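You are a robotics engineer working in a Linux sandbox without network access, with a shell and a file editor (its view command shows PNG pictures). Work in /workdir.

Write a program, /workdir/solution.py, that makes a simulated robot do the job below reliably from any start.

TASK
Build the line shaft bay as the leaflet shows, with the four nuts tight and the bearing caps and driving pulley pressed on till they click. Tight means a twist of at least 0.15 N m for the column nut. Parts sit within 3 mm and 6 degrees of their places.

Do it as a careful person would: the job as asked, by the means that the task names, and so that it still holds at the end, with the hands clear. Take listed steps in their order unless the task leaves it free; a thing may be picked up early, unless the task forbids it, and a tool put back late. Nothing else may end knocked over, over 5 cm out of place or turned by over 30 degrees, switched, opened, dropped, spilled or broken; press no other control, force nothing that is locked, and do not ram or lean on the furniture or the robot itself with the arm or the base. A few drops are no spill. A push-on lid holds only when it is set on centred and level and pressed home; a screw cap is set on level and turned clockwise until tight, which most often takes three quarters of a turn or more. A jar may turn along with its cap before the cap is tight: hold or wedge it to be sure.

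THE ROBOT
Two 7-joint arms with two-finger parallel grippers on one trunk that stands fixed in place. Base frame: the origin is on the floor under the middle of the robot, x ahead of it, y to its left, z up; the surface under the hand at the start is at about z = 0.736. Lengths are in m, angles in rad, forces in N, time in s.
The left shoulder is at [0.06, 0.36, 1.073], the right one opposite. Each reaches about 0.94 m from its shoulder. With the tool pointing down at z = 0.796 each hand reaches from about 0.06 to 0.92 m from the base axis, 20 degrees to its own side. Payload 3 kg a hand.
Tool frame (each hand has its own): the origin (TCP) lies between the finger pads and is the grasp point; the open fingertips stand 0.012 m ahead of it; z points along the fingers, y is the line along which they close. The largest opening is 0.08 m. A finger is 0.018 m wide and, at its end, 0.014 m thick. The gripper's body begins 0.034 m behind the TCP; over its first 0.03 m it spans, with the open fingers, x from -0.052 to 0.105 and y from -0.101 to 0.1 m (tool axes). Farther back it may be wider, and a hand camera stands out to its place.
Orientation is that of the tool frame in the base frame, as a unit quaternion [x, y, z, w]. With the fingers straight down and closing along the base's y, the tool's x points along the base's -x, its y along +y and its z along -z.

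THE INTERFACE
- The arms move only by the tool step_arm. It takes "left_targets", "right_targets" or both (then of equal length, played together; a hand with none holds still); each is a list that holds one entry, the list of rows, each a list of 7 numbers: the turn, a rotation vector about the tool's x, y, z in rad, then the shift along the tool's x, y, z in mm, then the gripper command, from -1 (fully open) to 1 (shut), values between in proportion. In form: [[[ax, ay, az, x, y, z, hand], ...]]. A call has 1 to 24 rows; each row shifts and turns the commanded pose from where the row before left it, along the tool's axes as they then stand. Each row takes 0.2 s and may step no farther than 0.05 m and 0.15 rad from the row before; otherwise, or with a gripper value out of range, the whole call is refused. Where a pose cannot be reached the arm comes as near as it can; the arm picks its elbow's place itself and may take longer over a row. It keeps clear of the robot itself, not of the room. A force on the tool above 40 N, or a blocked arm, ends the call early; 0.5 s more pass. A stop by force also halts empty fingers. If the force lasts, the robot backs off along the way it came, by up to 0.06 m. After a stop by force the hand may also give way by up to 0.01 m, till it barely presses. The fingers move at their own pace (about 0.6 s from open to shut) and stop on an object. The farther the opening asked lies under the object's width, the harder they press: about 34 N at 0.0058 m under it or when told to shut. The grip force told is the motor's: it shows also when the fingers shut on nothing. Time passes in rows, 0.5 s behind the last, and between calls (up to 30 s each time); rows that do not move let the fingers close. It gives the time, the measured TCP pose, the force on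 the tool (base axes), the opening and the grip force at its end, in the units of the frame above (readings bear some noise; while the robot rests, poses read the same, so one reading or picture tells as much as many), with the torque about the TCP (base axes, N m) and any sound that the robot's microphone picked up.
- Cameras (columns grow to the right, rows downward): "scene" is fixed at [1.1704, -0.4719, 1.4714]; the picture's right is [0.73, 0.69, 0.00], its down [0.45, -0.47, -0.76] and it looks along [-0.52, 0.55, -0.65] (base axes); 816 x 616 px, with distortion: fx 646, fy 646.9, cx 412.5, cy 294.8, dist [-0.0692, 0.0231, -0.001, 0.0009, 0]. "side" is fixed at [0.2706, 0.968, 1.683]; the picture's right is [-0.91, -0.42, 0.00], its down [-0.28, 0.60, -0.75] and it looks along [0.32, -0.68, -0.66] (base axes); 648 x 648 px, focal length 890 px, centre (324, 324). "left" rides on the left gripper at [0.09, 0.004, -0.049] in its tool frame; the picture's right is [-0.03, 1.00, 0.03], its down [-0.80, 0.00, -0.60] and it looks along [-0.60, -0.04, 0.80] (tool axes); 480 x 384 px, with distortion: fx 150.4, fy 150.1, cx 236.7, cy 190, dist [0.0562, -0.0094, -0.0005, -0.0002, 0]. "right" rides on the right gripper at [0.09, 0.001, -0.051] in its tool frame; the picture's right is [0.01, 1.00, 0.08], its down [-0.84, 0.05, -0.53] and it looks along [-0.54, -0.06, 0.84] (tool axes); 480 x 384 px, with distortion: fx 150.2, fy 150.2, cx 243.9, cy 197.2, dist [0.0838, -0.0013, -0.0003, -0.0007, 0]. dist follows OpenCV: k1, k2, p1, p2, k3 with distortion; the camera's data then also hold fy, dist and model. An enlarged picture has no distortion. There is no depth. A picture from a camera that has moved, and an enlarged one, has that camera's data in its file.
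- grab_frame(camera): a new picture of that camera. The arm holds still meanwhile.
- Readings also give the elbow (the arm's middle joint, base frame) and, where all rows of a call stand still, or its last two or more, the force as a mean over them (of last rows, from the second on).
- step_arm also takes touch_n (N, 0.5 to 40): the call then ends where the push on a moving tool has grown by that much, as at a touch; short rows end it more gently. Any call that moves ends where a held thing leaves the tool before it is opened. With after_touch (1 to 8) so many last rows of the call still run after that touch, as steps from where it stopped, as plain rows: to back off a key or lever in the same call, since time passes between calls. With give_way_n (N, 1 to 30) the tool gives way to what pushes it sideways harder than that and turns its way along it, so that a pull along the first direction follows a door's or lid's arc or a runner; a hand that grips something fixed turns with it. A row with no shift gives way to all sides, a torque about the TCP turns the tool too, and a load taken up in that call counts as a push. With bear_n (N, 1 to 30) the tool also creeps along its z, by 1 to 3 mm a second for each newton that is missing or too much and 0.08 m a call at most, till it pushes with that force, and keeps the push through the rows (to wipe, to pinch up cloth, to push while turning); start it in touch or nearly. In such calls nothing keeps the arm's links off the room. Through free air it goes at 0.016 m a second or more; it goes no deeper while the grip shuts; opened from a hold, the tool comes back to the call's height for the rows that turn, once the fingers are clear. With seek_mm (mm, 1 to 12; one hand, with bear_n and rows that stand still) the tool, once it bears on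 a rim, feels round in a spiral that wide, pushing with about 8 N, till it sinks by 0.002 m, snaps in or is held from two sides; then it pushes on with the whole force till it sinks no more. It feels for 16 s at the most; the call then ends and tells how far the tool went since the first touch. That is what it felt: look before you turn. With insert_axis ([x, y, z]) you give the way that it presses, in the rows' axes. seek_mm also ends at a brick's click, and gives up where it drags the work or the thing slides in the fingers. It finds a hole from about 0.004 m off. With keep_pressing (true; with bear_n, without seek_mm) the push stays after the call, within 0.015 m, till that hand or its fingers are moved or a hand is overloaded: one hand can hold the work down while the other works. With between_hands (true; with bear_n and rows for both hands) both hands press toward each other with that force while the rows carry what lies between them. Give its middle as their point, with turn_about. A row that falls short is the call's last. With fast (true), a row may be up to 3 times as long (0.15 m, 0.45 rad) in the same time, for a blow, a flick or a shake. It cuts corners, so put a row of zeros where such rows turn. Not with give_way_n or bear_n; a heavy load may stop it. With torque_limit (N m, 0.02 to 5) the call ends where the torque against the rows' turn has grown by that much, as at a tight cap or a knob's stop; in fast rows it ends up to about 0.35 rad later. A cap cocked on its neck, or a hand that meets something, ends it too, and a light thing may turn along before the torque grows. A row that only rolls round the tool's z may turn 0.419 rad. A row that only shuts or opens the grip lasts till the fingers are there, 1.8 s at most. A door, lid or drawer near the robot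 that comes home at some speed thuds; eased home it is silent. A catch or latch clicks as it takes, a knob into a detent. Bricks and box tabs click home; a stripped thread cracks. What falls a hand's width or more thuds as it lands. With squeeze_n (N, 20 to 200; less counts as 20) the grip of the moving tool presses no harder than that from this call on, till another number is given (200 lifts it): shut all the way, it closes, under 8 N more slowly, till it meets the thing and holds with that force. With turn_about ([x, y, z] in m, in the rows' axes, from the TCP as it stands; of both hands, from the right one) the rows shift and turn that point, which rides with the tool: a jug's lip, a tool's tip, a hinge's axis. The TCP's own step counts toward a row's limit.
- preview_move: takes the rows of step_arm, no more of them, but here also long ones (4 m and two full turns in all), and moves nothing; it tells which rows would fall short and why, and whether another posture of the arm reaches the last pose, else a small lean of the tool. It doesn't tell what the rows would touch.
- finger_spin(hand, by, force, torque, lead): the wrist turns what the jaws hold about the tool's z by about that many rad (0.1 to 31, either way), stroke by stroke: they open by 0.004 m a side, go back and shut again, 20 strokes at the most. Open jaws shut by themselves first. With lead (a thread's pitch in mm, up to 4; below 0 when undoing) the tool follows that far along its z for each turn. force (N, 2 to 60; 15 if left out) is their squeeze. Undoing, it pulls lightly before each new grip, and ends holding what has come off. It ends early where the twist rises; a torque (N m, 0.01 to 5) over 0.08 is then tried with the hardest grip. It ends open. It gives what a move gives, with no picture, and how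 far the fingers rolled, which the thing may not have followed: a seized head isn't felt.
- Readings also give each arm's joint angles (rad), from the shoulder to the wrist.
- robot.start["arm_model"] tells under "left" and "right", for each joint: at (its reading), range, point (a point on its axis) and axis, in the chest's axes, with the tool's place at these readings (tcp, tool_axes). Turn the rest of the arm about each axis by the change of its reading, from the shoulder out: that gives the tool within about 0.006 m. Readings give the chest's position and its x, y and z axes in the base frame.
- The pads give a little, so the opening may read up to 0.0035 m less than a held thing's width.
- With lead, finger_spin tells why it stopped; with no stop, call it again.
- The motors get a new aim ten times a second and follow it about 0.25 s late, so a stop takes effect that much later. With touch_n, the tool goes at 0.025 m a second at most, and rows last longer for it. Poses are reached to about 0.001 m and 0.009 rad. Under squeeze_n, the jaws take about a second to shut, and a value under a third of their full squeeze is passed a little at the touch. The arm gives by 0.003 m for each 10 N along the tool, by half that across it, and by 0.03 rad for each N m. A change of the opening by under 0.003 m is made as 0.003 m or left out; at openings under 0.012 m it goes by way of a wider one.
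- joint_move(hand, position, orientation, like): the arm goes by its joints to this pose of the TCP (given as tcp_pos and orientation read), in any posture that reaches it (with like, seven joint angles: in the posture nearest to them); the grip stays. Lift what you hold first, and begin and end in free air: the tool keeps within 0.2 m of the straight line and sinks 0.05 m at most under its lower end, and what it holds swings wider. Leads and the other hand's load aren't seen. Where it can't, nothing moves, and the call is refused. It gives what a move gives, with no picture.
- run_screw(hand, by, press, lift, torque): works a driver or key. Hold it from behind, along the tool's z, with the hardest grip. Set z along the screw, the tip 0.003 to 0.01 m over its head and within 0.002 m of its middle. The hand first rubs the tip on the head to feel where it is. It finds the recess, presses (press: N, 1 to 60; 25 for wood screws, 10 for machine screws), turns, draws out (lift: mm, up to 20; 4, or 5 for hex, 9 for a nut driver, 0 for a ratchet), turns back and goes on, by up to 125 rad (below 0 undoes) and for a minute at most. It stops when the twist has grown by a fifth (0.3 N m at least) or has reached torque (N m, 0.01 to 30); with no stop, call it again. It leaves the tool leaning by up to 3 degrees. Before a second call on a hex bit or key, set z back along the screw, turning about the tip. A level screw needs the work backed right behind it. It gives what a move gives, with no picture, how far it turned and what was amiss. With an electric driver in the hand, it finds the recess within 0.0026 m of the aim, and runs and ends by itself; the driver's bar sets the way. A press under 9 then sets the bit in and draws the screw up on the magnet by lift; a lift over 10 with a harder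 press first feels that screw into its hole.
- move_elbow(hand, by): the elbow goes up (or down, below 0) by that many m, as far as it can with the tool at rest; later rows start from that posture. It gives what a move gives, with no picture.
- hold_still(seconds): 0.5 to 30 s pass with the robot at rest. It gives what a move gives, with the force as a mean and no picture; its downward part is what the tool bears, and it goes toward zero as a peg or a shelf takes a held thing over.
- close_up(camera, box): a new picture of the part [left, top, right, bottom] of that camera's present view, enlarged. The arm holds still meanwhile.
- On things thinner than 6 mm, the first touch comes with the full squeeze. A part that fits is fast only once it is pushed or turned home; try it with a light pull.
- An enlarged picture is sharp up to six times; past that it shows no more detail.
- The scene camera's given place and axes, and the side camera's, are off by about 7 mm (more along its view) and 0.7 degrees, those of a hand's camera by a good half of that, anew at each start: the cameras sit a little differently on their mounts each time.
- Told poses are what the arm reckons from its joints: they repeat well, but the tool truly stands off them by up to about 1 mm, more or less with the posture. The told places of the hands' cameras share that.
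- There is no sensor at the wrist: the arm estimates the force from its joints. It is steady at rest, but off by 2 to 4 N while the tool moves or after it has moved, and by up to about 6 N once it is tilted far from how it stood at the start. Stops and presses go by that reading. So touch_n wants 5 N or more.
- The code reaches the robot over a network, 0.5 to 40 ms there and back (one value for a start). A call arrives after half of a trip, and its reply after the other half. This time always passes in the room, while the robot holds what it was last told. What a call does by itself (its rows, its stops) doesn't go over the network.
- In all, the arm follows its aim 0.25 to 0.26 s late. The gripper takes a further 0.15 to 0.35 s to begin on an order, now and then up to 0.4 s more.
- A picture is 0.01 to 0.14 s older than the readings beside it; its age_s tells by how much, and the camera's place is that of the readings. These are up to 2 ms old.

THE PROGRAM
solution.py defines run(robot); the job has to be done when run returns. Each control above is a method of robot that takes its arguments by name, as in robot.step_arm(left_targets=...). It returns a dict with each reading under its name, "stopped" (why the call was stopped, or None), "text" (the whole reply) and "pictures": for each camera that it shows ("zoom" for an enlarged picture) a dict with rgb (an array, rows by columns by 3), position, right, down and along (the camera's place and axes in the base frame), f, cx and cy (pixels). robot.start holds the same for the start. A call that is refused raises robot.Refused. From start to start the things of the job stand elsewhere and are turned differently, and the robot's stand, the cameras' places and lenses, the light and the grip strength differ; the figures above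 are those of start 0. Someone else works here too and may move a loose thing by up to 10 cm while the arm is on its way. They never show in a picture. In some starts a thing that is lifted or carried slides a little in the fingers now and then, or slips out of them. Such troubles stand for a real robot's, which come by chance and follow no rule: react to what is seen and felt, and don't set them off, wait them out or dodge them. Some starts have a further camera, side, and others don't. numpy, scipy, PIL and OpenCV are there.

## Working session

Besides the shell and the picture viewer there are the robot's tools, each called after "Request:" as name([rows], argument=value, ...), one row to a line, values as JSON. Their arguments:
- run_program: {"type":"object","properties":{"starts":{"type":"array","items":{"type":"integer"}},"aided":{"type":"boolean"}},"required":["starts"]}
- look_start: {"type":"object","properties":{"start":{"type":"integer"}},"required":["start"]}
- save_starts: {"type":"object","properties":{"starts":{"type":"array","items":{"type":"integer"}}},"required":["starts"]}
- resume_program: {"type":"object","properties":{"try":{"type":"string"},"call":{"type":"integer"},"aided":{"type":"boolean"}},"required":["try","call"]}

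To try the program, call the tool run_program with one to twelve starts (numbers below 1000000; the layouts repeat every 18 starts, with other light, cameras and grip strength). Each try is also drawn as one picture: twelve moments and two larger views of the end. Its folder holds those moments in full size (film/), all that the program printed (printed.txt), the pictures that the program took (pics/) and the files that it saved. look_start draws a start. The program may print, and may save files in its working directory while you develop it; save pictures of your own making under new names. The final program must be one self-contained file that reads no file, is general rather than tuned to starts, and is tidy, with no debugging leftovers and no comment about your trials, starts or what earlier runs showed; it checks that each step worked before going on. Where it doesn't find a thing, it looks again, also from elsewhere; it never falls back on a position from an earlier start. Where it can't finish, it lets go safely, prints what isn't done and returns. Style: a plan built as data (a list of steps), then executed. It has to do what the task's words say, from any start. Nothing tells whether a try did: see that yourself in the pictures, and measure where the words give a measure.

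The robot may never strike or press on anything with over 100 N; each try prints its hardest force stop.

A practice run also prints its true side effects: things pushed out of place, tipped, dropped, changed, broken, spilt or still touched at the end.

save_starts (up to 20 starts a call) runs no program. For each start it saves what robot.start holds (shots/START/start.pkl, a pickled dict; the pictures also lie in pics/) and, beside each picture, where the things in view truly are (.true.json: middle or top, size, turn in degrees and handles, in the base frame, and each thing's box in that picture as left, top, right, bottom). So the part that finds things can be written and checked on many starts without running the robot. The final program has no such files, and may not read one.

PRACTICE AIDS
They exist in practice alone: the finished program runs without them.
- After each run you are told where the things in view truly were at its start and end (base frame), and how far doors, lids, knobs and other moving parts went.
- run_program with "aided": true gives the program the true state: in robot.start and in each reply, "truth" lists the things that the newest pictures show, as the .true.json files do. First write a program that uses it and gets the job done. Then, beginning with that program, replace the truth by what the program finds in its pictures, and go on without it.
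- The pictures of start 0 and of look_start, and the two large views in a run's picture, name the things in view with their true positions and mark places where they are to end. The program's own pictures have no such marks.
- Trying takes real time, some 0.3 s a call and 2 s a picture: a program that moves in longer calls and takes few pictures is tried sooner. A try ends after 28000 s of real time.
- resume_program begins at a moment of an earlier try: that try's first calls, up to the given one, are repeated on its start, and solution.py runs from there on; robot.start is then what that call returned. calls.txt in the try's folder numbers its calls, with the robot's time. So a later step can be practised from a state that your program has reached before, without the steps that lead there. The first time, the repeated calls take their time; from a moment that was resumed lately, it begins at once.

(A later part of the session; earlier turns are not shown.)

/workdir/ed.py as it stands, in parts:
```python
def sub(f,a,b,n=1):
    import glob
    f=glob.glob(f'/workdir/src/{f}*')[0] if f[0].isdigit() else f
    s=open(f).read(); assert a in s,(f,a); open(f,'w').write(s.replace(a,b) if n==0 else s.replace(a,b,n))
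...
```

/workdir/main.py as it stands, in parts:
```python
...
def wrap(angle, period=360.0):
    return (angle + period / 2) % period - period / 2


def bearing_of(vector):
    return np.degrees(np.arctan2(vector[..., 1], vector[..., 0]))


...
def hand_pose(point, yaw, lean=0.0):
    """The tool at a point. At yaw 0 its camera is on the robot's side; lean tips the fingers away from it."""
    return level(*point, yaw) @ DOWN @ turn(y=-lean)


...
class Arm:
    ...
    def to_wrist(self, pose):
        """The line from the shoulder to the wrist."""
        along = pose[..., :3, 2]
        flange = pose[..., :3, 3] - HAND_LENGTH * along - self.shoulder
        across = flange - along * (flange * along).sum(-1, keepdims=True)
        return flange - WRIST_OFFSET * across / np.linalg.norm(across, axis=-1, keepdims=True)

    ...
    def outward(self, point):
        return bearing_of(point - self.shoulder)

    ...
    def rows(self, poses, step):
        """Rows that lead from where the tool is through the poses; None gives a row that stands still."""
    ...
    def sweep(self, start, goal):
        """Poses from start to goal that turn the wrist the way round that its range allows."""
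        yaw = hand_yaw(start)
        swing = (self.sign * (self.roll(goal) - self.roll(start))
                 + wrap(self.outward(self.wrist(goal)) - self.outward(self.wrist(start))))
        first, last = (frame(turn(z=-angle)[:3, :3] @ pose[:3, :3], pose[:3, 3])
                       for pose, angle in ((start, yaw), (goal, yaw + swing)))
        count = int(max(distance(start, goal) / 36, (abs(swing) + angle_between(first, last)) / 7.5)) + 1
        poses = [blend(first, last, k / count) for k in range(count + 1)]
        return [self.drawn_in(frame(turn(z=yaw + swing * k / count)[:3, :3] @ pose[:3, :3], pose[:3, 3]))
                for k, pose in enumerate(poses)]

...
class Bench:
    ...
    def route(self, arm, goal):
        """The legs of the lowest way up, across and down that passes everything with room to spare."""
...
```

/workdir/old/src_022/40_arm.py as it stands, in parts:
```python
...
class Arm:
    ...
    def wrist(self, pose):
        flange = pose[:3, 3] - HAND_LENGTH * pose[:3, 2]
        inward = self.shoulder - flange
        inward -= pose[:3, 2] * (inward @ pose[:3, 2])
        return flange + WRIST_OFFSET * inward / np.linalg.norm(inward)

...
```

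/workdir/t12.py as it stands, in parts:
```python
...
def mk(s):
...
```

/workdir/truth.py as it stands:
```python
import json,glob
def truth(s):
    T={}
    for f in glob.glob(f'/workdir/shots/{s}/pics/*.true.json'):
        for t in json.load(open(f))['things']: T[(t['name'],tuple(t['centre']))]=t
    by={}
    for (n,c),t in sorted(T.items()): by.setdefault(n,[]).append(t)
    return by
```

```bash
cd /workdir && cat src/60_survey.py src/35_chart.py; cat dev.py solution.py sol_dev.py
```

```text
# ---------------------------------------------------------------- getting about and finding things

STANDS = ((640, 130), (640, 430), (740, 280), (560, 280), (720, 0), (540, 60), (560, 540), (730, 500), (650, 280))
SURE, LIKELY = 0.55, 0.4    # shares of a shape's edges that have to be met: to find it, and to confirm it


class Surveyor:
    """Moves the hands through free air and finds out where things are."""

    def __init__(self, robot):
        self.rig = Rig(robot)
        self.arms = self.rig.arms
        self.bench = Bench(self.arms)
        self.last_seen, self.floor_moved = None, False

    def rest(self, arm):
        """Bring an arm out of the way and into its usual posture."""
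        home = hand_pose((430, arm.sign * 560, self.bench.table + 310), 0)
        if distance(arm.pose, home) > 15:
            self.go(arm, home)
        if arm.contorted and not arm.held:
            arm.straighten()

    def travel(self, arm, goal):
        """Bring a hand to a pose in free air, with the other one out of the way unless it is busy."""
        other = self.arms[arm is self.arms[0]]
        if not other.busy:
            self.rest(other)
        if arm.contorted and not arm.held:
            self.rest(arm)
        self.go(arm, goal)

    def go(self, arm, goal):
        for leg in self.bench.route(arm, goal):
            if len(leg) > 1 or distance(arm.pose, leg[0]) > 1.5 or angle_between(arm.pose, leg[0]) > 1:
                arm.glide(*leg)

    def stands(self, near=None):
        """Bring the hands, one after the other, to places from which they look over the table."""
        stands = [(arm, hand_pose((x, arm.sign * y, self.bench.table + height), 0, -20))
                  for height in (300, 240) for x, y in STANDS for arm in self.arms]
        if near is not None:
            stands.sort(key=lambda stand: distance(stand[1], shift(70, 0, 450) @ near))
        for arm, pose in stands:
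            self.travel(arm, pose)
            if not arm.held and arm.opening != OPEN:
                arm.move(opening=OPEN)
            yield arm

    def hiders(self, thing):
        """The shapes near a thing that may stand in front of it."""
        return [(other.shape, other.pose) for other in self.bench.things(thing)
                if other.kind and distance(other.pose, thing.pose) < 200]

    def survey(self):
        pad_views = [self.calibrate(arm) for arm in self.arms]
        self.find_floor(8)
        for arm, views in zip(self.arms, pad_views):
            self.measure_floor(arm, views)
        self.find_leaflet()
        self.find_parts()

    def calibrate(self, arm):
        """Find the camera's place on the hand from pictures of the finger pads, which are returned."""
        for x, y in STANDS:
            self.travel(arm, hand_pose((x, arm.sign * (y + 200), self.bench.table + 240), 0, -25))
            views = []
            for opening in (OPEN, 24):
                arm.move(opening=opening)
                views += [arm.look(apply(arm.pose, slab(36, 26, -14, 18, y=side * (opening / 2 + 5)))) for side in SIDES]
            arm.move(opening=OPEN)
            if calibrate_on_pads(arm, views) > 0.7:
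                arm.white = table_white(arm.look(), self.bench.table)
                return views
        raise Trouble(f"the {arm.side} camera does not show the finger pads")

    def find_floor(self, doubt):
        """Find the bay floor; the table's height may be off by doubt."""
        bench = self.bench
        for arm in self.stands():
            view = arm.look()
            for point in patches(chart(view, colour_masks(view)["warm"], [bench.table + DECK_Z]), 190, 330):
                guess = level(*point, bench.table, -90)
                close = arm.look(apply(guess, slab(380, 330, 0, 30)))
                poses = [shift(z=z) @ guess @ turn(z=yaw) for yaw in range(-50, 51, 2) for z in {-doubt, 0, doubt}]
                finds = search(DECK, poses, [close], 24, 3)
                floor, met = max((fit(DECK, pose, [close], (4, 4, doubt, 0, 0, 2), reaches=WIDE) for pose in finds),
                                 key=lambda found: found[1])
                if met > LIKELY:
                    bench.place_floor(floor)
                    self.floor_moved = False
                    return
        raise Trouble("the bay floor is not to be seen")

    def measure_floor(self, arm, pad_views):
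        """Look at the floor from three sides, for its exact place and for that of the camera."""
        bench, views = self.bench, []
        for yaw in (-70, 0, 70):
            point = bench.floor[:3, 3] + (-40, 0, 220)
            self.travel(arm, hand_pose(point, 0.6 * arm.outward(point) + yaw))
            views.append(arm.look(apply(bench.floor, FLOOR.corners)))
        floor, met = calibrate(arm, pad_views, views, bench.floor, (8, 6) + WIDE)
        if met < LIKELY:
            raise Trouble("the bay floor could not be measured")
        bench.floor, bench.table = floor, floor[2, 3]

    def find_leaflet(self):
        """The leaflet stands behind the floor, where the hands have to keep clear of it."""
        bench = self.bench
        poses = [bench.floor @ level(-30, 220, 0, yaw) for yaw in range(-44, 45, 2)]
        for aside in (120, 30, 220):
            views = []
            for arm in self.arms[::-1]:
                self.travel(arm, hand_pose((640, bench.floor[1, 3] + arm.sign * aside, bench.table + 300), 0, 10))
                views.append(arm.look())
            pose, met = max((fit(LEAFLET, find, views, (10, 10, 0, 0, 0, 3), reaches=(8, 6) + FINE)
                             for find in search(LEAFLET, poses, views, 190, 4)), key=lambda found: found[1])
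            if met > 0.45:
                bench.fixtures.append(Thing(LEAFLET, pose))
                return

    def find_parts(self):
        """Look from stand after stand till all parts are known."""
        for arm in self.stands(self.last_seen) if self.bench.missing() else ():
            self.scan(arm)
            if not self.bench.missing():
                self.bench.top |= covered([self.bench.cloud()])
                return
        if self.bench.missing():
            raise Trouble(f"a {self.bench.missing()[0].name} is not to be seen")

    def scan(self, arm):
        """Look closely at each patch of colour that no known thing accounts for."""
        view, bench = arm.look(), self.bench
        masks, below = colour_masks(view), view.pose[:2, 3]
        bench.top |= chart(view, ~masks["any"], [bench.table]) & (np.linalg.norm(CELLS - below, axis=2) < 340)
        lost = self.last_seen is not None
        for colour, heights, shortest, longest in PATCHES + (FALLEN_PATCHES if lost else ()):
            kinds = [kind for kind in KINDS.values() if kind.colour == colour]
            cells = chart(view, masks[colour] & ~silhouettes(view, bench.things()), bench.table + np.array(heights))
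            for point in patches(cells, shortest, longest):
                if np.linalg.norm(point - below) < 340 and set(kinds) & set(bench.missing()):
                    self.identify(arm, [Thing(kind.shape, shift(*point, bench.table) @ lie.pose, kind, lie)
                                        for kind in kinds for lie in kind.lies[:None if lost else 1]])

    def identify(self, arm, guesses):
        """Add to the bench whichever of the guessed parts fits best, if it fits well and is still missing."""
        bench, finds = self.bench, []
        foot = shift(*guesses[0].middle[:2], bench.table)
        corners = apply(inverse(foot), np.vstack([part.surround(0) for part in guesses]))
        radius = np.linalg.norm(corners[:, :2], axis=1).max()
        span, step = 10 + radius / (6 if self.last_seen is None else 3), 1.2 + radius / 80
        view = arm.look(apply(foot, rod(2 * (radius + span), 0, corners[:, 2].max())))
        for part in guesses:
            part.pose, met = best_fit(part.shape, part.turnings(180, 2 * step), [view], span, part.doubt(3, 0.5, 5),
                                      self.hiders(part), step)
            finds.append((met, part))
        met, part = max(finds, key=lambda find: find[0])
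        if met > SURE and part.kind in bench.missing() and all(distance(part.pose, other.pose) > 15 for other in bench.parts):
            bench.parts.append(part)
            if part.lie.holder:
                bench.fixtures.append(Thing(part.lie.holder, part.pose))


# ---------------------------------------------------------------- colours and the chart of the table

CELL = 4.0
CELLS = np.stack(np.meshgrid(np.arange(340, 1160, CELL), np.arange(-820, 820, CELL), indexing="ij"), -1)


def table_white(view, table):
    """The colour of the table's cloth in this view."""
    points = np.array([(x, y, table) for x in range(580, 900, 10) for y in range(-500, 500, 10)], float)
    pixels = view.pixels(points)
    colours = sample(view.rgb, pixels[view.inside(pixels) & ~view.behind_hand(points, 3)][None])[0]
    return np.median(colours[colours.min(1) >= np.percentile(colours.min(1), 65)], axis=0)


def colour_masks(view):
    """Which pixels have which of the kit's colours, judged against the table's white."""
    rgb = view.rgb / view.arm.white
    value = rgb.max(2)
    pale = (value - rgb.min(2)) < 0.2 * value
    bright = np.percentile(value[pale], 80) if pale.mean() > 0.05 else 1.0
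    hue, saturation, value = cv2.split(cv2.cvtColor((rgb / bright).astype(np.float32), cv2.COLOR_RGB2HSV))
    return {"green": (hue > 75) & (hue < 175) & (saturation > 0.2),
            "blue": (hue > 180) & (hue < 250) & (saturation > 0.25),
            "warm": ((hue < 70) | (hue > 330)) & (saturation > 0.2),
            "black": (value < 0.45) & (saturation < 0.4),
            "any": (saturation > 0.17) | (value < 0.45)}


def grown(cells, margin):
    """A mask of cells, widened by a margin (or narrowed, if that is below zero)."""
    if margin < 0:
        return ~grown(~cells, -margin)
    return cv2.distanceTransform((~cells).astype(np.uint8), cv2.DIST_L2, 5) * CELL <= margin


def largest(cells):
    """The largest connected group of the cells."""
    labels = cv2.connectedComponents(cells.astype(np.uint8))[1]
    return cells & (labels == np.bincount(labels[cells], minlength=1).argmax())


def covered(clouds):
    """The cells under the convex outlines of the clouds."""
    cells = np.zeros(CELLS.shape[:2], np.uint8)
    for cloud in clouds:
        indices = ((cloud[:, 1::-1] - CELLS[0, 0, ::-1]) / CELL).round().astype(np.int32)
        cv2.fillConvexPoly(cells, cv2.convexHull(indices), 1)
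    return cells > 0


def silhouettes(view, things):
    """The pixels that the things cover."""
    mask = np.zeros(view.rgb.shape[:2], np.uint8)
    for thing in things:
        for solid in thing.shape.solids:
            pixels = np.clip(view.pixels(apply(thing.pose, solid)), -5000, 5000)
            cv2.fillConvexPoly(mask, cv2.convexHull(pixels.round().astype(np.int32)), 1)
    return cv2.dilate(mask, np.ones((5, 5), np.uint8)) > 0


def chart(view, mask, heights):
    """The cells of the table over which the view shows the mask at all of these heights."""
    found = np.ones(CELLS.shape[:2], bool)
    for z in heights:
        points = np.dstack([CELLS, np.full(CELLS.shape[:2], z)])
        pixels = view.pixels(points)
        found &= view.inside(pixels) & (sample(mask.astype(np.float32), pixels) > 0.5)
        found[found] = ~view.behind_hand(points[found], 3)
    return found


def patches(cells, shortest, longest):
    """The middles of the connected groups of cells whose length lies in a range, the largest first."""
    count, labels = cv2.connectedComponents(cells.astype(np.uint8))
    groups = sorted((CELLS[labels == label].astype(np.float32) for label in range(1, count)), key=len, reverse=True)
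    outlines = [cv2.minAreaRect(group) for group in groups if len(group) > 4]
    return [np.array(centre) for centre, sides, _ in outlines if shortest <= max(sides) + CELL <= longest]


"""Development hooks: logging, overlay pictures, truth in place of the survey."""
import sys,os,pickle,time,inspect
sys.path.insert(0,'/workdir')
import main
from main import *
from truth import truth
np.set_printoptions(precision=2,suppress=True,linewidth=200)
LOG=open('log.txt','w');N=[0,0];T0=time.time()
def log(*a): print(*a,file=LOG,flush=True)
def start_no(): return int(os.getcwd().split('start')[-1].split('_')[0])
def p6(T): return np.r_[T[:3,3],Rotation.from_matrix(T[:3,:3]).as_rotvec(degrees=True)]
def who(n=2):
    out=[];f=sys._getframe(n)
    while f and len(out)<3:
        nm=f.f_code.co_name
        if nm[0]!='<' and nm not in('best_fit','fit','move','glide','settle','w','bear_down','close_in','attempt','execute','run_plan','run','_run_code','_run_module_code','run_path','main'): out.append(nm)
        f=f.f_back
    return '<'.join(out)
_call=Rig.call
def call(self,control,**kw):
    r=_call(self,control,**kw);N[0]+=1
    sd=kw.get('hand') or kw.get('camera') or ('left' if 'left_targets' in kw else 'right' if 'right_targets' in kw else getattr(self,'last','right'))
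    self.last=sd
    if control not in('close_up','grab_frame'):
        a=self.arms[sd=='right'];e=0
        ex={k:v for k,v in kw.items() if 'targets' not in k and k not in('seconds','insert_axis')}
        lines=[l for l in r['text'].splitlines() if not l.startswith(('left_','right_','t:','chest')) and 'joints allow' not in l]
        if 'left_targets' in kw and 'right_targets' in kw: lines.append(f"R p{self.arms[1].pose[:3,3].round(1)} F{self.arms[1].force.round(1)} g{self.arms[1].gap:.1f}")
        if who().startswith('go'): lines.insert(0,'J'+str(np.round(a.reading('joint angles'),1)))
        log(f"#{N[0]} t{r['t']:.0f} {control[:4]} {sd[0]} {who()} {ex or ''} p{a.pose[:3,3].round(1)} F{a.force.round(1)} M{a.twist:.2f} g{a.gap:.1f}/{a.reading('gripper_force'):.0f}", ' | '.join(lines)[:300])
    return r
Rig.call=call
_adjust=main.adjust
def shape_name(sh): return next((k for k,v in vars(main).items() if v is sh),'PAD')
def adjust_(sights,spread,reaches):
    x,met,l=_adjust(sights,spread,reaches)
    if not DRAW[0] or (who().startswith('identify') and met<.45): return x,met,l
    N[1]+=1;os.makedirs('ov',exist_ok=True);ims=[]
    ims={}
    for s in sights:
        v=s.view;cam,pose=s.place(x)
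        if id(v) not in ims: ims[id(v)]=(255*(np.clip(v.rgb,0,255)/255)**.8).astype(np.uint8)
        _,px,_,_=v.edges(s.shape,v.pose@inverse(cam)@pose,s.others,s.of_hand)
        for q in px.round().astype(int): ims[id(v)][q[1],q[0]]=(0,255,0) if s.shape is not COLUMN else (255,0,255)
    cv2.imwrite(f'ov/{N[1]:03d}.jpg',np.hstack(list(ims.values())[-4:])[...,::-1],[1,92])
    log(f"   fit{N[1]} {who()} {shape_name(sights[-1].shape)} met {met:.2f} len {l:.0f} x {x}")
    return x,met,l
DRAW=[True]
main.adjust=adjust_
def true_bench(B,s):
    T=truth(s%18);f=T['bay floor'][0];b=B.bench
    z=truth(s)['bay floor'][0]['foot_top_z'][0]*1000 if os.path.exists(f'/workdir/shots/{s}') else 741
    F=level(f['centre'][0]*1000,f['centre'][1]*1000,z,f['yaw'])
    if F[0,1]<0: F=F@turn(z=180)
    b.floor,b.table=F,z
    for n,k in (('bay column','column'),('bay girder','girder'),('column nut','nut'),('shaft bearing','bearing'),('line shaft','shaft'),('bearing cap','cap')):
        for t in T[n]:
            K=KINDS[k];b.parts.append(Thing(K.shape,level(t['centre'][0]*1000,t['centre'][1]*1000,z+K.rest,t['yaw']+90*(k=='shaft')),K))
    b.fixtures.append(Thing(LEAFLET,F@shift(0,150,0)))
    for a in B.arms:
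        px=a.lens['rgb'].reshape(-1,3).astype(np.float32);pale=px[(px.max(1)-px.min(1)<.3*px.max(1))&(px.max(1)>110)]
        a.white=np.median(pale,0)
def save(B,tag):
    st=dict(n=N[0],floor=B.bench.floor,table=B.bench.table,top=B.bench.top,sounds=B.rig.sounds,
        parts=[(p.kind.name,p.pose,p.seat,p.kind.lies.index(p.lie)) for p in B.bench.parts],fix=[(shape_name(p.shape),p.pose) for p in B.bench.fixtures],
        arms=[dict(camera_error=a.camera_error,white=a.white,opening=a.opening,width=a.width,grasp=a.grasp,mount=a.mount,lens=a.lens,posture=a.posture,shoulder=a.shoulder,held=B.bench.parts.index(a.held) if a.held else None) for a in B.arms])
    os.makedirs('/workdir/states',exist_ok=True)
    pickle.dump(st,open(f'/workdir/states/{start_no()}_{tag}.pkl','wb'));log('== saved',tag,'call',N[0],'real',round(time.time()-T0))
def restore(robot,tag):
    st=pickle.load(open(f'/workdir/states/{start_no()}_{tag}.pkl','rb'));N[0]=st['n']
    s0=pickle.load(open('/workdir/shots/0/start.pkl','rb'))
    class R:
        start={**s0,**robot.start,'pictures':s0['pictures']}
        def __getattr__(s,k): return getattr(robot,k)
    B=Builder(R());b=B.bench;b.floor,b.table,b.top,B.rig.sounds=st['floor'],st['table'],st['top'],st['sounds']
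    b.parts=[Thing(KINDS[k].shape,p@turn(z=180*(k=='pulley' and not l and p[1,0]>0)),KINDS[k],KINDS[k].lies[sum(l)],s) for k,p,s,*l in st['parts']];b.fixtures=[Thing(getattr(main,k),p) for k,p in st['fix']]
    for a,d in zip(B.arms,st['arms']):
        vars(a).update(d);a.held=None if d['held'] is None else b.parts[d['held']]
    return B
def run_plan(robot,first=0,last=99):
    import traceback
    B=restore(robot,str(first)) if first else Builder(robot)
    def pr(*a): log('!!',*a);print(N[0],*a)
    main.print=pr
    try:
        for k,step in list(enumerate(PLAN))[first:last]:
            if k: save(B,str(k))
            log('=====',k,step[0])
            if execute(B,[step]): pr('FAILED',k);break
        attempt('clear',B.withdraw,B.let_go)
    except Exception: pr(traceback.format_exc())
    print('calls',N[0],'real',round(time.time()-T0));log('END')
    return B
def lie_no(p): return p.kind.lies.index(p.lie) if p.lie in p.kind.lies else -1
_identify=Surveyor.identify
def identify(self,arm,guesses):
    n=len(self.bench.parts);mets=[];bf=main.best_fit
    def w(*a,**k):
        r=bf(*a,**k);mets.append(r[1]);return r
    main.best_fit=w
    try: _identify(self,arm,guesses)
    finally: main.best_fit=bf
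    log('   ID',guesses[0].middle[:2].round(),' '.join(f'{g.kind.name[:3]}{lie_no(g)}:{m:.2f}' for g,m in zip(guesses,mets)),'ADDED' if len(self.bench.parts)>n else '')
Surveyor.identify=identify
_take=Builder.take
def take(self,way,*a):
    p=way.part;f=lambda T:f'{T[:3,3].round()} yaw{hand_yaw(T):.0f} tilt{tilt_of(T@DOWN):.0f} roll{way.arm.roll(T):.0f} bend{way.arm.bends(T).round()} slack{way.arm.slack(T):.0f}'
    log('  TAKE',p.kind.name,lie_no(p),way.arm.side,f'w{way.grip.width} cost{way.cost:.0f}',f(p.pose@way.grip.pose),'->',f(way.goal@way.grip.pose))
    _take(self,way,*a)
Builder.take=take
def topple(B,p,rng,axes=np.eye(4),tip=68,holds=None):
    b=B.bench;K=p.kind;old=p.lie
    p.lie=fallen(K.shape,axes,tip,holds)
    spots=b.all_spots(p,p.lie.tipped);rng.shuffle(spots)
    w=next(w for i in range(0,len(spots),5) if (w:=b.transfer(p,p.pose,p.lie,spots[i:i+5],B.arms)))
    B.take(w);B.relay(w);return b.parts[-1]
import sys
sys.path.insert(0,'/workdir')
from dev import *
import traceback
def run(robot):
    B=Builder(robot);B.survey();save(B,'1');b=B.bench
    rng=np.random.default_rng(start_no())
    for name,axes,tip,holds in (('bearing',turn(),68,grips(32,2,LENGTHWISE,SLANTS)),('cap',turn(),64,grips(33,2,LENGTHWISE,SLANTS,x=-3)),
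          ('nut',turn(),72,grips(24,5,AROUND,SLANTS,x=-3)),('column',turn(),35,grips(24,91.5,SQUARE,SLANTS)),('column',turn(),35,grips(24,91.5,SQUARE,SLANTS)),
          ('pulley',turn(),45,grips(52,19,LENGTHWISE,SLANTS)),('bearing',turn(z=90),74,grips(16,6,LENGTHWISE,SLANTS,x=-8))):
        log('=====',name)
        try:
            p=min(b.loose(KINDS[name]),key=lambda p:p.pose[0,3])
            p=topple(B,p,rng,axes,tip,holds);out=[lie_no(p)]
            while p.fallen and len(out)<6:
                w=b.right(p)
                if not w: out.append('NONE');break
                B.take(w);B.relay(w);p=b.parts[-1];out.append(lie_no(p))
            print(N[0],name,out)
        except (Trouble,StopIteration) as e:
            print(N[0],name,repr(e))
            try: B.let_go()
            except Trouble: break
            for k in b.missing(): k.count-=1
    B.withdraw()
import sys
sys.path.insert(0,'/workdir')
from dev import *
def run(robot): run_plan(robot)
```

```bash
cd /workdir && cat src/30_vision.py; cat ed.py lg.sh build.py t12.py
```

```text
# ---------------------------------------------------------------- pictures and edge fitting

class View:
    """An enlarged picture of a hand camera, with where the hand stood for it."""

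    def __init__(self, picture, arm):
        self.arm, self.tool, self.gap = arm, arm.pose, arm.gap
        self.held = [(arm.held.shape, arm.pose @ arm.grasp)] if arm.held else []
        self.told = camera_pose(picture)
        self.focal, self.centre = picture["f"], np.array([picture["cx"], picture["cy"]])
        self.rgb = cv2.GaussianBlur(picture["rgb"].astype(np.float32), (0, 0), 0.8)
        self.size = np.array(self.rgb.shape[1::-1])

    @property
    def pose(self):
        return self.told @ nudge(self.arm.camera_error)

    def project(self, points):
        """Pixels of points that are given in the camera's frame."""
        return points[..., :2] / np.maximum(points[..., 2:], 1) * self.focal + self.centre

    def pixels(self, points):
        return self.project(apply(inverse(self.pose), points))

    def inside(self, pixels, border=3):
        return ((pixels > border) & (pixels < self.size - 1 - border)).all(-1)

    def on_plane(self, pixels, z):
        pose = self.pose
        rays = np.c_[(pixels - self.centre) / self.focal, np.ones(len(pixels))] @ pose[:3, :3].T
        return pose[:3, 3] + rays * ((z - pose[2, 3]) / np.minimum(rays[:, 2:], -0.05))

    def behind_hand(self, points, margin=0.3):
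        """For points in the base frame, whether the fingers or the hand's body hide them."""
        to_tool = inverse(self.tool)
        start, eye = apply(to_tool, points)[:, None], apply(to_tool, self.pose[:3, 3])
        boxes = gripper_boxes(self.gap)[:5]
        rate = eye - start + 1e-9
        a, b = (boxes[:, 0::2] - margin - start) / rate, (boxes[:, 1::2] + margin - start) / rate
        return (np.maximum(np.minimum(a, b).max(2), 0) < np.minimum(np.maximum(a, b).min(2), 1)).any(1)

    def channel(self, shape):
        """The picture in which a shape's edges show best."""
        if shape is not DECK:
            return self.rgb
        rgb = self.rgb / self.arm.white * self.arm.white.mean()
        return np.clip((rgb[..., :1] - rgb[..., 2:]) / (rgb.sum(2, keepdims=True) + 30) * 600, 30, 150).repeat(3, 2)

    def edges(self, shape, pose, others=(), of_hand=False):
        """The edge points of a shape (in its own frame) that show here, with pixels, normals and weights."""
        eye = self.pose[:3, 3]
        points, directions, weights = shape.edges(apply(inverse(pose), eye))
        world = apply(pose, points)
        keep = self.inside(self.pixels(world))
        if not of_hand:
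            keep &= ~self.behind_hand(world)
        for other, other_pose in [*others, *(held for held in self.held if held[0] is not shape)]:
            to_other = inverse(other_pose)
            keep[keep] = ~other.hides(apply(to_other, world[keep]), apply(to_other, eye))
        pixels = self.pixels(world[keep])
        along = self.pixels(apply(pose, points[keep] + 0.1 * directions[keep])) - pixels
        normals = along[:, ::-1] * (1, -1) / (np.linalg.norm(along, axis=1, keepdims=True) + 1e-9)
        return points[keep], pixels, normals, weights[keep]


def camera_pose(picture):
    axes = Rotation.from_matrix(np.array([picture["right"], picture["down"], picture["along"]]).T).as_matrix()
    return frame(axes, np.array(picture["position"]) * 1000)


def sample(image, pixels):
    pixels = pixels.astype(np.float32)
    return cv2.remap(image, pixels[..., 0], pixels[..., 1], cv2.INTER_LINEAR, borderMode=cv2.BORDER_REPLICATE)


def nearest_edges(image, pixels, normals, reach):
    """How far along each normal the likeliest edge lies, and how clear it is (0 to 1)."""
    steps = np.arange(-int(reach) - 2, int(reach) + 3)
    across = pixels[:, None] + normals[:, None] * steps[:, None]
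    along = normals[:, None, ::-1] * (1, -1)
    profile = sum(sample(image, across + along * k) for k in range(-2, 3)) / 5
    slope = np.linalg.norm(profile[:, 2:] - profile[:, :-2], axis=2) / 2
    inner = slope[:, 1:-1]
    peaks = (inner >= slope[:, :-2]) & (inner > slope[:, 2:]) & (inner > 1.2)
    best = (peaks * inner / (inner + 6) * np.exp(-(steps[2:-2] / reach) ** 2)).argmax(1)
    rows = np.arange(len(best))
    a, b, c = (slope[rows, best + k] for k in range(3))
    offsets = steps[2:-2][best] + np.clip((a - c) / (2 * np.minimum(a - 2 * b + c, -1e-6)), -0.5, 0.5)
    return offsets, peaks[rows, best] * b * b / (b * b + 9)


@dataclass
class Sight:
    """One shape in one view; place(x) gives the camera's pose and the shape's for the unknowns x."""
    view: View
    shape: Shape
    place: object
    others: list = ()
    of_hand: bool = False


def adjust(sights, spread, reaches):
    """Fit unknowns (zero, give or take spread) so that the model edges meet those of the pictures.

    Returns the unknowns, the share of the edges that were met, and the length of edge in view.
    """
    spread = np.asarray(spread, float)
    free = np.flatnonzero(spread)
    x, met, length = np.zeros(len(spread)), 0.0, 0.0
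    images = [sight.view.channel(sight.shape) for sight in sights]
    for reach in reaches:
        slopes, offsets, clearness, weights, tolerances = [], [], [], [], []
        for sight, image in zip(sights, images):
            view = sight.view
            camera, pose = sight.place(x)
            points, pixels, normals, weight = view.edges(sight.shape, view.pose @ inverse(camera) @ pose,
                                                         sight.others, sight.of_hand)
            if len(points) < 4:
                continue
            scale = view.focal / np.median(apply(inverse(camera) @ pose, points)[:, 2])
            offset, clear = nearest_edges(image, pixels, normals, np.clip(reach * scale, 2, 40))
            columns = []
            for k in free:
                camera, pose = sight.place(x + 0.01 * (np.arange(len(x)) == k))
                columns.append(((view.project(apply(inverse(camera) @ pose, points)) - pixels) * normals).sum(1) / 0.01)
            slopes.append(np.array(columns).T)
            offsets.append(offset)
            clearness.append(clear)
            weights.append(weight)
            tolerances.append(np.full((len(points), 2), (max(0.5, reach * scale / 4), max(1.0, 0.3 * scale))))
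        if not slopes:
            return x, 0.0, 0.0
        slope, offset, clear, weight, tolerance = map(np.concatenate, (slopes, offsets, clearness, weights, tolerances))
        prior, step = 1 / spread[free] ** 2, np.zeros(len(free))
        for _ in range(6):
            trust = 0.1 * weight * clear / tolerance[:, 0] ** 2 / (1 + ((offset - slope @ step) / tolerance[:, 0]) ** 2)
            step = np.linalg.solve((slope.T * trust) @ slope + np.diag(prior), (slope.T * trust) @ offset - prior * x[free])
        x[free] += step
        length = weight.sum()
        met = (weight * clear * (np.abs(offset - slope @ step) < tolerance[:, 1])).sum() / length
    return x, met, length


FINE = (1.5, 1.0, 0.7, 0.5, 0.5)
WIDE = (5, 4, 3, 2) + FINE


def fit(shape, pose, views, spread, others=(), reaches=FINE, axes=None):
    """Refine a shape's pose by shifts and turns in the frame `axes`; returns it with the share of edges met."""
    axes = shift(*pose[:3, 3]) if axes is None else axes
    local = inverse(axes) @ pose

    def placer(camera):
        return lambda x: (camera, axes @ nudge(x) @ local)

    x, met, length = adjust([Sight(view, shape, placer(view.pose), others) for view in views], spread, reaches)
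    return axes @ nudge(x) @ local, met * min(1, length / 25)


def edge_maps(image, blur):
    """How clear an edge there is at each pixel, for each of eight directions."""
    image = cv2.GaussianBlur(image, (0, 0), max(0.5, 0.25 * blur))
    dx, dy = cv2.Sobel(image, -1, 1, 0, scale=1 / 8), cv2.Sobel(image, -1, 0, 1, scale=1 / 8)
    maps = []
    for angle in np.arange(8) * np.pi / 8:
        slope = np.linalg.norm(dx * np.cos(angle) + dy * np.sin(angle), axis=2)
        slope = np.maximum(slope - 0.7 * np.linalg.norm(dy * np.cos(angle) - dx * np.sin(angle), axis=2), 0)
        maps.append(cv2.GaussianBlur(slope / (slope + 4), (0, 0), max(0.5, 0.4 * blur)))
    return np.pad(np.array(maps), ((0, 0), (1, 1), (1, 1)))


def search(shape, poses, views, span, step=1.0, others=(), plane=np.eye(3)[:2], keep=3, of_hand=False):
    """Try the poses, each shifted up to span along the plane's two directions; returns the best few."""
    anchor = apply(poses[0], shape.middle)
    maps = [edge_maps(view.channel(shape), step * view.focal / np.linalg.norm(anchor - view.pose[:3, 3]))
            for view in views]
    ticks = np.arange(-span, span + step / 2, step)
    shifts = np.array(list(itertools.product(ticks, ticks))) @ plane
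    found = []
    for pose in poses:
        scores, total = np.zeros(len(shifts)), 1.0
        for view, clearness in zip(views, maps):
            points, _, normals, weights = view.edges(shape, pose, others, of_hand)
            thin = slice(None, None, 1 + len(points) // 160)
            bins = (np.arctan2(normals[thin, 1], normals[thin, 0]) * 8 / np.pi).round().astype(int) % 8
            to_camera = inverse(view.pose)
            pixels = view.project(apply(to_camera @ pose, points[thin]) + (shifts @ to_camera[:3, :3].T)[:, None])
            pixels = np.clip(pixels.round().astype(int) + 1, 0, view.size + 1)
            scores += clearness[bins, pixels[..., 1], pixels[..., 0]] @ weights[thin]
            total += weights[thin].sum()
        found.append((scores.max() / total, shift(*shifts[scores.argmax()]) @ pose))
    return [pose for _, pose in sorted(found, key=lambda entry: -entry[0])[:keep]]


def best_fit(shape, poses, views, span, spread, others=(), step=1.0, **options):
    """Search round the poses in the last view, refine the best finds in all views and return the best."""
    finds = search(shape, poses, views[-1:], span, step, others, **options)
    reaches = (2 * step, 1.5 * step) + FINE
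    return max((fit(shape, pose, views, spread, others, reaches) for pose in finds), key=lambda found: found[1])


def calibrate(arm, pad_views, floor_views=(), floor=np.eye(4), reaches=FINE):
    """Correct where the camera sits on the hand; returns the floor's pose and the share of edges met."""
    error = arm.camera_error.copy()

    def placer(view, place):
        return lambda x: (view.told @ nudge(error + x[:6]), place(view, x))

    sights = [Sight(view, pad_shape(view.gap), placer(view, lambda view, x: view.tool), of_hand=True)
              for view in pad_views]
    sights += [Sight(view, DECK, placer(view, lambda view, x: floor @ nudge(x[6:]))) for view in floor_views]
    x, met, _ = adjust(sights, (2, 2, 3, 0.5, 0.5, 0.5, 8, 8, 8, 0, 0, 2), reaches)
    arm.camera_error = error + x[:6]
    return floor @ nudge(x[6:]), met


def calibrate_on_pads(arm, views):
    """A first place for the camera, from two pictures of the open pads and two of the half-shut ones."""
    view, trials = views[0], []
    eye = view.pose[:3, 3]
    ray = (view.tool[:3, 3] - eye) / np.linalg.norm(view.tool[:3, 3] - eye)
    across = np.array([view.tool[:3, 1], np.cross(ray, view.tool[:3, 1])])
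    depths = [shift(*ray * depth) @ view.tool for depth in np.arange(-18, 19, 1.5)]
    for pose in search(pad_shape(view.gap), depths, views[:2], 12, 0.6, plane=across, of_hand=True):
        arm.camera_error = np.r_[view.told[:3, :3].T @ (view.tool - pose)[:3, 3], 0, 0, 0]
        trials.append((calibrate(arm, views)[1], arm.camera_error))
    met, arm.camera_error = max(trials, key=lambda trial: trial[0])
    return met


def sub(f,a,b,n=1):
    import glob
    f=glob.glob(f'/workdir/src/{f}*')[0] if f[0].isdigit() else f
    s=open(f).read(); assert a in s,(f,a); open(f,'w').write(s.replace(a,b) if n==0 else s.replace(a,b,n))
def between(f,a,b,new):
    import glob
    f=glob.glob(f'/workdir/src/{f}*')[0] if f[0].isdigit() else f
    s=open(f).read();i=s.index(a);j=s.index(b,i+1) if b else len(s);open(f,'w').write(s[:i]+new+s[j:])
#!/bin/bash
# lg.sh run from to : compact log between call numbers
awk -v a=$2 -v b=$3 '/^#/{n=substr($1,2)+0} n>=a && n<=b' runs/$1/log.txt | sed 's/<_run[a-z_<]*//; s/<run / /; s/  */ /g; s/<fetch<place//; s/\[ /[/g; s/ \]/]/g' | cut -c1-${4:-170}
import glob
open('/workdir/main.py','w').write(''.join(open(f).read() for f in sorted(glob.glob('/workdir/src/*.py'))).rstrip()+'\n')
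import pickle,time,sys
from main import *
from truth import truth
np.set_printoptions(precision=0,suppress=True,linewidth=200)
class R: pass
PUL={0:(672,-166),1:(546,-286),2:(631,-82),3:(610,-415),4:(620,-230),5:(566,-295),6:(626,-243),7:(514,-418),8:(630,-110),9:(600,-300),10:(622,-402),11:(628,-335),12:(640,-140),13:(570,-341),14:(596,-321),15:(538,-358),16:(562,-336),17:(600,-374)}
def mk(s):
    r=R();r.start=pickle.load(open(f'shots/{s}/start.pkl','rb'))
    B=Builder(r);b=B.bench
    T=truth(s);f=T['bay floor'][0];z=f['foot_top_z'][0]*1000
    F=level(f['centre'][0]*1000,f['centre'][1]*1000,z,f['yaw'])
    if F[0,1]<0: F=F@turn(z=180)
    b.floor,b.table=F,z
    for n,k in (('bay column','column'),('bay girder','girder'),('column nut','nut'),('shaft bearing','bearing'),('line shaft','shaft'),('bearing cap','cap')):
        for t in T[n]:
            K=KINDS[k];b.parts.append(Thing(K.shape,level(t['centre'][0]*1000,t['centre'][1]*1000,z+K.lies[0].pose[2,3],t['yaw']+90*(k=='shaft')),K,K.lies[0]))
    K=KINDS['pulley'];b.parts.append(Thing(K.shape,level(*PUL[s%18],z+30,-90),K,K.lies[0]));b.fixtures+=[Thing(p.lie.holder,p.pose) for p in b.parts if p.lie.holder]
    b.fixtures.append(Thing(LEAFLET,F@shift(-50,180,0)))
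    b.top=covered([np.vstack([b.cloud(),apply(F,[(x,y,0) for x in(-600,600) for y in (-230,150)])])])
    return B
if __name__=='__main__':
  for s in map(int,sys.argv[1:]) if sys.argv[1:] else range(18):
    B=mk(s);b=B.bench;F=b.floor;t0=time.time();out=[]
    for w in iter(b.rescue,None): out.append(f"RESCUE {w.part.kind.name}{w.part.pose[:2,3]}->{w.goal[:2,3]}");w.part.pose=w.goal
    for name,act,K,seat in PLAN[2:]:
        k=K.name
        if not b.loose(K): out.append(k[:3]+':absent');continue
        for _ in range(3):
            try: w,d=b.choose(K,shift(25*(k=='pulley'))@seat,b.arms[k=='pulley':])
            except Trouble: out.append(k[:3]+':NONE');p=b.loose(K)[0];p.seat=seat;p.pose=F@seat;break
            out.append(f"{k[:1] if d else '>'}:{w.arm.side[0]}{w.cost:.0f}"+('*' if w.grip.width==6 else ''))
            p=w.part;p.pose=w.goal
            if d: p.seat=inverse(F)@w.goal;break
        try:
            if k=='nut':
                a,st=b.stroke(p,shift(*p.pose[:3,3]),33);out.append(f"[{a.side[0]}{7.5*(len(st)-1):.0f}/{tilt_of(st[0]@DOWN):.0f}]")
            if k=='cap':
                top=shift(*apply(p.pose,(0,0,24)));a,q=b.best_pose([top @ hand_pose((0, 0, 0), yaw, lean) @ shift(z=-12) for yaw in AROUND for lean in (0, 10, 20)],0,b.arms,p);out.append(f"[{tilt_of(q@DOWN):.0f}]")
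            if k=='pulley':
                p.pose=F@seat;out.append(f"slack{w.arm.slack(F@shift(-25)@p.seat@w.grip.pose):.0f}")
                for a,th,end in ((b.arms[0],b.seated(KINDS['shaft'],SHAFT_SEAT),SHAFT_SEAT@shift(-105)),(b.arms[1],p,seat@shift(11.5)@turn(z=180))):
                    a,q=b.best_pose([F@ end @ turn(x=roll) @ hand_pose((0, 0, 0), 0, lean) @ shift(9, 0, -9) for roll in ROLLS for lean in ((0, 15, 30) if a.sign>0 else (20,30))],0,[a],th);out.append(f"[{tilt_of(q@DOWN):.0f},{a.slack(q):.0f}]")
        except Trouble as e: out.append('!!'+str(e))
    print(s,' '.join(out),round(time.time()-t0),flush=True)
```

```bash
cd /workdir && python3 - <<'E'
from ed import *
sub('40',"wrap(self.outward(self.wrist(goal)) - self.outward(self.wrist(start))))","wrap(bearing_of(self.to_wrist(goal)) - bearing_of(self.to_wrist(start))))")
E
python3 build.py; grep -n "\.wrist(\|kind\.rest\|kind\.holder\|kind\.grips\|stand_up\|on_plane" main.py; python3 -m pyflakes main.py 2>&1 | head; python3 - <<'E'
from t12 import *
B=mk(5);b=B.bench
for a in B.arms:
    legs=b.route(a,hand_pose((640,a.sign*130,b.table+300),0,-20));print([len(l) for l in legs]); print(len(a.rows(legs[1],40)))
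E
```

```text
272:    def on_plane(self, pixels, z):
python3.13: No module named pyflakes
[1, 3, 1]
3
[1, 8, 1]
9
```

Request:
run_program(starts=[5,14])

```text
start 5: the program ran to its end; ended at 708 s after 523 calls; force stops 0; side effects: none; picture: runs/027_start5/film.png
truly, at the start (base frame, m): bay floor middle [0.769, -0.215, 0.764], turned -97.0 degrees; bay column middle [0.75, -0.044, 0.816], turned -109.0 degrees; bay column middle [0.84, 0.028, 0.816], turned -116.0 degrees; bay column middle [0.817, -0.412, 0.816], turned -117.0 degrees; bay column middle [0.775, -0.447, 0.816], turned -74.0 degrees; bay girder middle [0.759, 0.156, 0.76], turned -99.0 degrees; shaft bearing middle [0.647, -0.002, 0.764], turned -93.0 degrees; bay girder middle [0.769, 0.224, 0.76], turned -99.0 degrees; shaft bearing middle [0.798, 0.1, 0.764], turned -89.0 degrees; line shaft middle [0.66, -0.471, 0.782], turned 177.0 degrees; column nut middle [0.559, -0.12, 0.757], turned -131.0 degrees; column nut middle [0.641, -0.112, 0.757], turned -116.0 degrees; column nut middle [0.635, -0.205, 0.757], turned -150.0 degrees; column nut middle [0.53, -0.169, 0.757], turned -80.0 degrees; bearing cap middle [0.629, 0.082, 0.761], turned -77.0 degrees; bearing cap middle [0.715, 0.01, 0.761], turned -103.0 degrees
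truly, at the end (base frame, m): bay floor middle [0.769, -0.215, 0.764], turned -97.0 degrees; bay column middle [0.573, -0.059, 0.816], turned -90.0 degrees; bay column middle [0.84, 0.028, 0.816], turned -116.0 degrees; bay column middle [0.817, -0.412, 0.816], turned -117.0 degrees; bay column middle [0.775, -0.447, 0.816], turned -74.0 degrees; bay girder middle [0.759, 0.156, 0.76], turned -99.0 degrees; shaft bearing middle [0.647, -0.002, 0.764], turned -93.0 degrees; bay girder middle [0.769, 0.224, 0.76], turned -99.0 degrees; shaft bearing middle [0.798, 0.1, 0.764], turned -89.0 degrees; line shaft middle [0.66, -0.471, 0.782], turned 177.0 degrees; column nut middle [0.559, -0.12, 0.757], turned -131.0 degrees; column nut middle [0.641, -0.112, 0.757], turned -116.0 degrees; column nut middle [0.635, -0.205, 0.757], turned -150.0 degrees; column nut middle [0.53, -0.169, 0.757], turned -80.0 degrees; bearing cap middle [0.692, 0.355, 0.761], turned -30.0 degrees; bearing cap middle [0.715, 0.01, 0.761], turned -103.0 degrees
138 bearing StopIteration()
193 cap [1, 0]
193 nut StopIteration()
293 column [1, 0]
465 column [1, 1, 0]
521 pulley [2, 1]
521 bearing StopIteration()

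start 14: the program ran to its end; ended at 602 s after 446 calls; force stops 0; side effects: none; picture: runs/027_start14/film.png
truly, at the start (base frame, m): bay floor middle [0.759, -0.131, 0.756], turned -94.0 degrees; bay column middle [0.888, 0.051, 0.808], turned -119.0 degrees; bay column middle [0.932, 0.147, 0.808], turned -147.0 degrees; bay column middle [0.842, -0.382, 0.808], turned -73.0 degrees; bay column middle [0.867, -0.465, 0.808], turned -59.0 degrees; bay girder middle [0.731, 0.226, 0.752], turned -99.0 degrees; shaft bearing middle [0.632, 0.055, 0.755], turned 89.0 degrees; bay girder middle [0.815, 0.31, 0.752], turned -75.0 degrees; shaft bearing middle [0.62, 0.108, 0.755], turned -100.0 degrees; line shaft middle [0.692, -0.404, 0.774], turned 146.0 degrees; column nut middle [0.596, -0.03, 0.749], turned -113.0 degrees; column nut middle [0.597, -0.098, 0.749], turned -96.0 degrees; column nut middle [0.603, -0.175, 0.749], turned -61.0 degrees; column nut middle [0.56, -0.181, 0.749], turned -88.0 degrees; bearing cap middle [0.832, 0.137, 0.753], turned 112.0 degrees; bearing cap middle [0.787, 0.102, 0.753], turned -81.0 degrees
truly, at the end (base frame, m): bay floor middle [0.759, -0.131, 0.756], turned -94.0 degrees; bay column middle [0.888, 0.051, 0.808], turned -119.0 degrees; bay column middle [0.932, 0.147, 0.808], turned -147.0 degrees; bay column middle [0.548, -0.504, 0.808], turned -150.0 degrees; bay column middle [0.867, -0.465, 0.808], turned -59.0 degrees; bay girder middle [0.731, 0.226, 0.752], turned -99.0 degrees; shaft bearing middle [0.632, 0.055, 0.755], turned 89.0 degrees; bay girder middle [0.815, 0.31, 0.752], turned -75.0 degrees; shaft bearing middle [0.631, 0.169, 0.755], turned 30.0 degrees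; line shaft middle [0.694, -0.404, 0.774], turned 146.0 degrees; column nut middle [0.596, -0.03, 0.749], turned -113.0 degrees; column nut middle [0.597, -0.098, 0.749], turned -96.0 degrees; column nut middle [0.603, -0.175, 0.749], turned -61.0 degrees; column nut middle [0.56, -0.181, 0.749], turned -88.0 degrees; bearing cap middle [0.832, 0.137, 0.753], turned 112.0 degrees; bearing cap middle [0.787, 0.102, 0.753], turned -81.0 degrees
141 bearing StopIteration()
141 cap StopIteration()
141 nut StopIteration()
268 column [1, 1, 0]
356 column [1, 0]
384 pulley [2, 'NONE']
444 bearing [2, 0]
```

```bash
cd /workdir && for r in 027_start5 027_start14; do echo == $r; awk '/== saved/{f=1} f' runs/$r/log.txt | grep -E "=====|TAKE| ID |!!" | cut -c1-230; done
```

```text
== 027_start5
===== bearing
===== cap
  TAKE cap -1 left w33 cost39 [628.  85. 765.] yaw-76 tilt20 roll-55 bend[12. 16.] slack201 -> [697. 350. 766.] yaw-60 tilt44 roll-48 bend[57. 31.] slack64
   ID [690. 353.] nut0:0.30 nut1:0.49 nut2:0.30 bea0:0.28 bea1:0.37 bea2:0.41 cap0:0.33 cap1:0.69 cap2:0.46 ADDED
  TAKE cap 1 left w33 cost59 [699. 348. 766.] yaw-60 tilt48 roll-47 bend[56. 33.] slack53 -> [689. 356. 767.] yaw-30 tilt18 roll-32 bend[7. 9.] slack213
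   ID [685. 351.] nut0:0.31 nut1:0.73 nut2:0.28 bea0:0.56 bea1:0.42 bea2:0.69 cap0:0.86 cap1:0.53 cap2:0.67 ADDED
===== nut
===== column
  TAKE column -1 left w24 cost25 [749. -42. 855.] yaw-20 tilt20 roll11 bend[30.  4.] slack72 -> [650. 220. 844.] yaw0 tilt15 roll12 bend[59.  3.] slack146
   ID [669. 199.] col0:0.27 col1:0.80 ADDED
  TAKE column 1 left w16 cost49 [668. 221. 778.] yaw180 tilt11 roll-169 bend[49.  3.] slack139 -> [618. 237. 822.] yaw-60 tilt71 roll-32 bend[50. 30.] slack41
   ID [510. -54.] col0:0.24 col1:0.32 
   ID [ 469. -206.] col0:0.35 col1:0.35 
   ID [616. 239.] col0:0.74 col1:0.37 ADDED
===== column
  TAKE column -1 right w24 cost29 [616. 239. 855.] yaw31 tilt20 roll17 bend[34.  6.] slack51 -> [746. -24. 844.] yaw-180 tilt15 roll-152 bend[34.  7.] slack87
   ID [716.  10.] col0:0.28 col1:0.77 ADDED
  TAKE column 1 right w16 cost10 [752. -24. 767.] yaw-0 tilt0 roll26 bend[54.  0.] slack31 -> [591.  19. 768.] yaw60 tilt0 roll-24 bend[35.  0.] slack147
   ID [597.  36.] col0:0.38 col1:0.93 ADDED
  TAKE column 1 right w16 cost49 [577.  -3. 769.] yaw60 tilt21 roll-27 bend[ 2. 10.] slack222 -> [572. -56. 822.] yaw90 tilt71 roll-42 bend[46. 39.] slack51
   ID [ 469. -199.] col0:0.33 col1:0.31 
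   ID [ 472. -314.] col0:0.34 col1:0.33 
   ID [539. 131.] col0:0.29 col1:0.33 
   ID [ 469. -214.] col0:0.33 col1:0.32 
   ID [ 469. -223.] col0:0.32 col1:0.34 
   ID [571. -57.] col0:0.80 col1:0.38 ADDED
===== pulley
  TAKE pulley -1 right w52 cost31 [ 579. -321.  784.] yaw-71 tilt0 roll75 bend[22.  0.] slack279 -> [ 506. -497.  777.] yaw60 tilt45 roll-60 bend[34. 38.] slack266
   ID [ 499. -499.] pul0:0.29 pul1:0.31 pul2:0.59 ADDED
  TAKE pulley 2 right w52 cost66 [ 514. -486.  766.] yaw41 tilt48 roll-42 bend[51. 30.] slack207 -> [ 558. -516.  781.] yaw30 tilt29 roll-54 bend[-7. 23.] slack323
   ID [ 558. -515.] pul0:0.64 pul1:0.74 pul2:0.17 ADDED
===== bearing
== 027_start14
===== bearing
===== cap
===== nut
===== column
  TAKE column -1 right w24 cost23 [ 841. -382.  847.] yaw17 tilt20 roll-20 bend[28.  7.] slack85 -> [ 687. -505.  836.] yaw60 tilt15 roll-68 bend[46. 14.] slack145
   ID [ 661. -473.] col0:0.45 col1:0.89 ADDED
  TAKE column 1 right w16 cost12 [ 683. -511.  762.] yaw60 tilt2 roll-74 bend[30.  0.] slack162 -> [ 657. -639.  760.] yaw30 tilt0 roll-55 bend[35.  0.] slack139
   ID [ 626. -647.] col0:0.23 col1:0.85 ADDED
  TAKE column 1 right w24 cost73 [ 706. -609.  758.] yaw31 tilt19 roll-47 bend[58. 14.] slack61 -> [ 618. -392.  844.] yaw60 tilt71 roll-81 bend[-4. 70.] slack277
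   ID [ 473. -752.] col0:0.30 col1:0.36 
   ID [ 619. -388.] col0:0.78 col1:0.33 ADDED
===== column
  TAKE column -1 right w24 cost21 [ 619. -388.  847.] yaw-30 tilt20 roll30 bend[ 5. 10.] slack302 -> [ 586. -448.  836.] yaw0 tilt15 roll-9 bend[51.  2.] slack218
   ID [ 607. -458.] col0:0.27 col1:0.83 ADDED
  TAKE column 1 right w16 cost50 [ 603. -455.  769.] yaw175 tilt11 roll-184 bend[40.  2.] slack208 -> [ 551. -502.  814.] yaw30 tilt71 roll-30 bend[57. 28.] slack92
   ID [ 471. -759.] col0:0.24 col1:0.31 
   ID [ 532. -794.] col0:0.17 col1:0.30 
   ID [ 473. -745.] col0:0.32 col1:0.33 
   ID [ 548. -502.] col0:0.79 col1:0.31 ADDED
===== pulley
  TAKE pulley -1 right w52 cost32 [ 592. -321.  776.] yaw-95 tilt0 roll100 bend[22.  0.] slack265 -> [ 622. -377.  769.] yaw120 tilt45 roll-111 bend[-6. 41.] slack273
   ID [ 598. -369.] pul0:0.32 pul1:0.34 pul2:0.74 ADDED
===== bearing
  TAKE bearing -1 right w16 cost69 [612. 109. 762.] yaw170 tilt48 roll-123 bend[-2. 39.] slack132 -> [616.  12. 770.] yaw0 tilt26 roll37 bend[ 3. 15.] slack186
   ID [616.  13.] nut0:0.23 nut1:0.61 nut2:0.28 bea0:0.50 bea1:0.47 bea2:0.93 cap0:0.42 cap1:0.31 cap2:0.60 ADDED
  TAKE bearing 2 left w16 cost39 [613.  12. 768.] yaw0 tilt20 roll35 bend[ 8. 11.] slack192 -> [633. 164. 765.] yaw-60 tilt48 roll-32 bend[67. 23.] slack48
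   ID [631. 163.] nut0:0.45 nut1:0.45 nut2:0.30 bea0:0.79 bea1:0.46 bea2:0.38 cap0:0.60 cap1:0.43 cap2:0.44 ADDED
```

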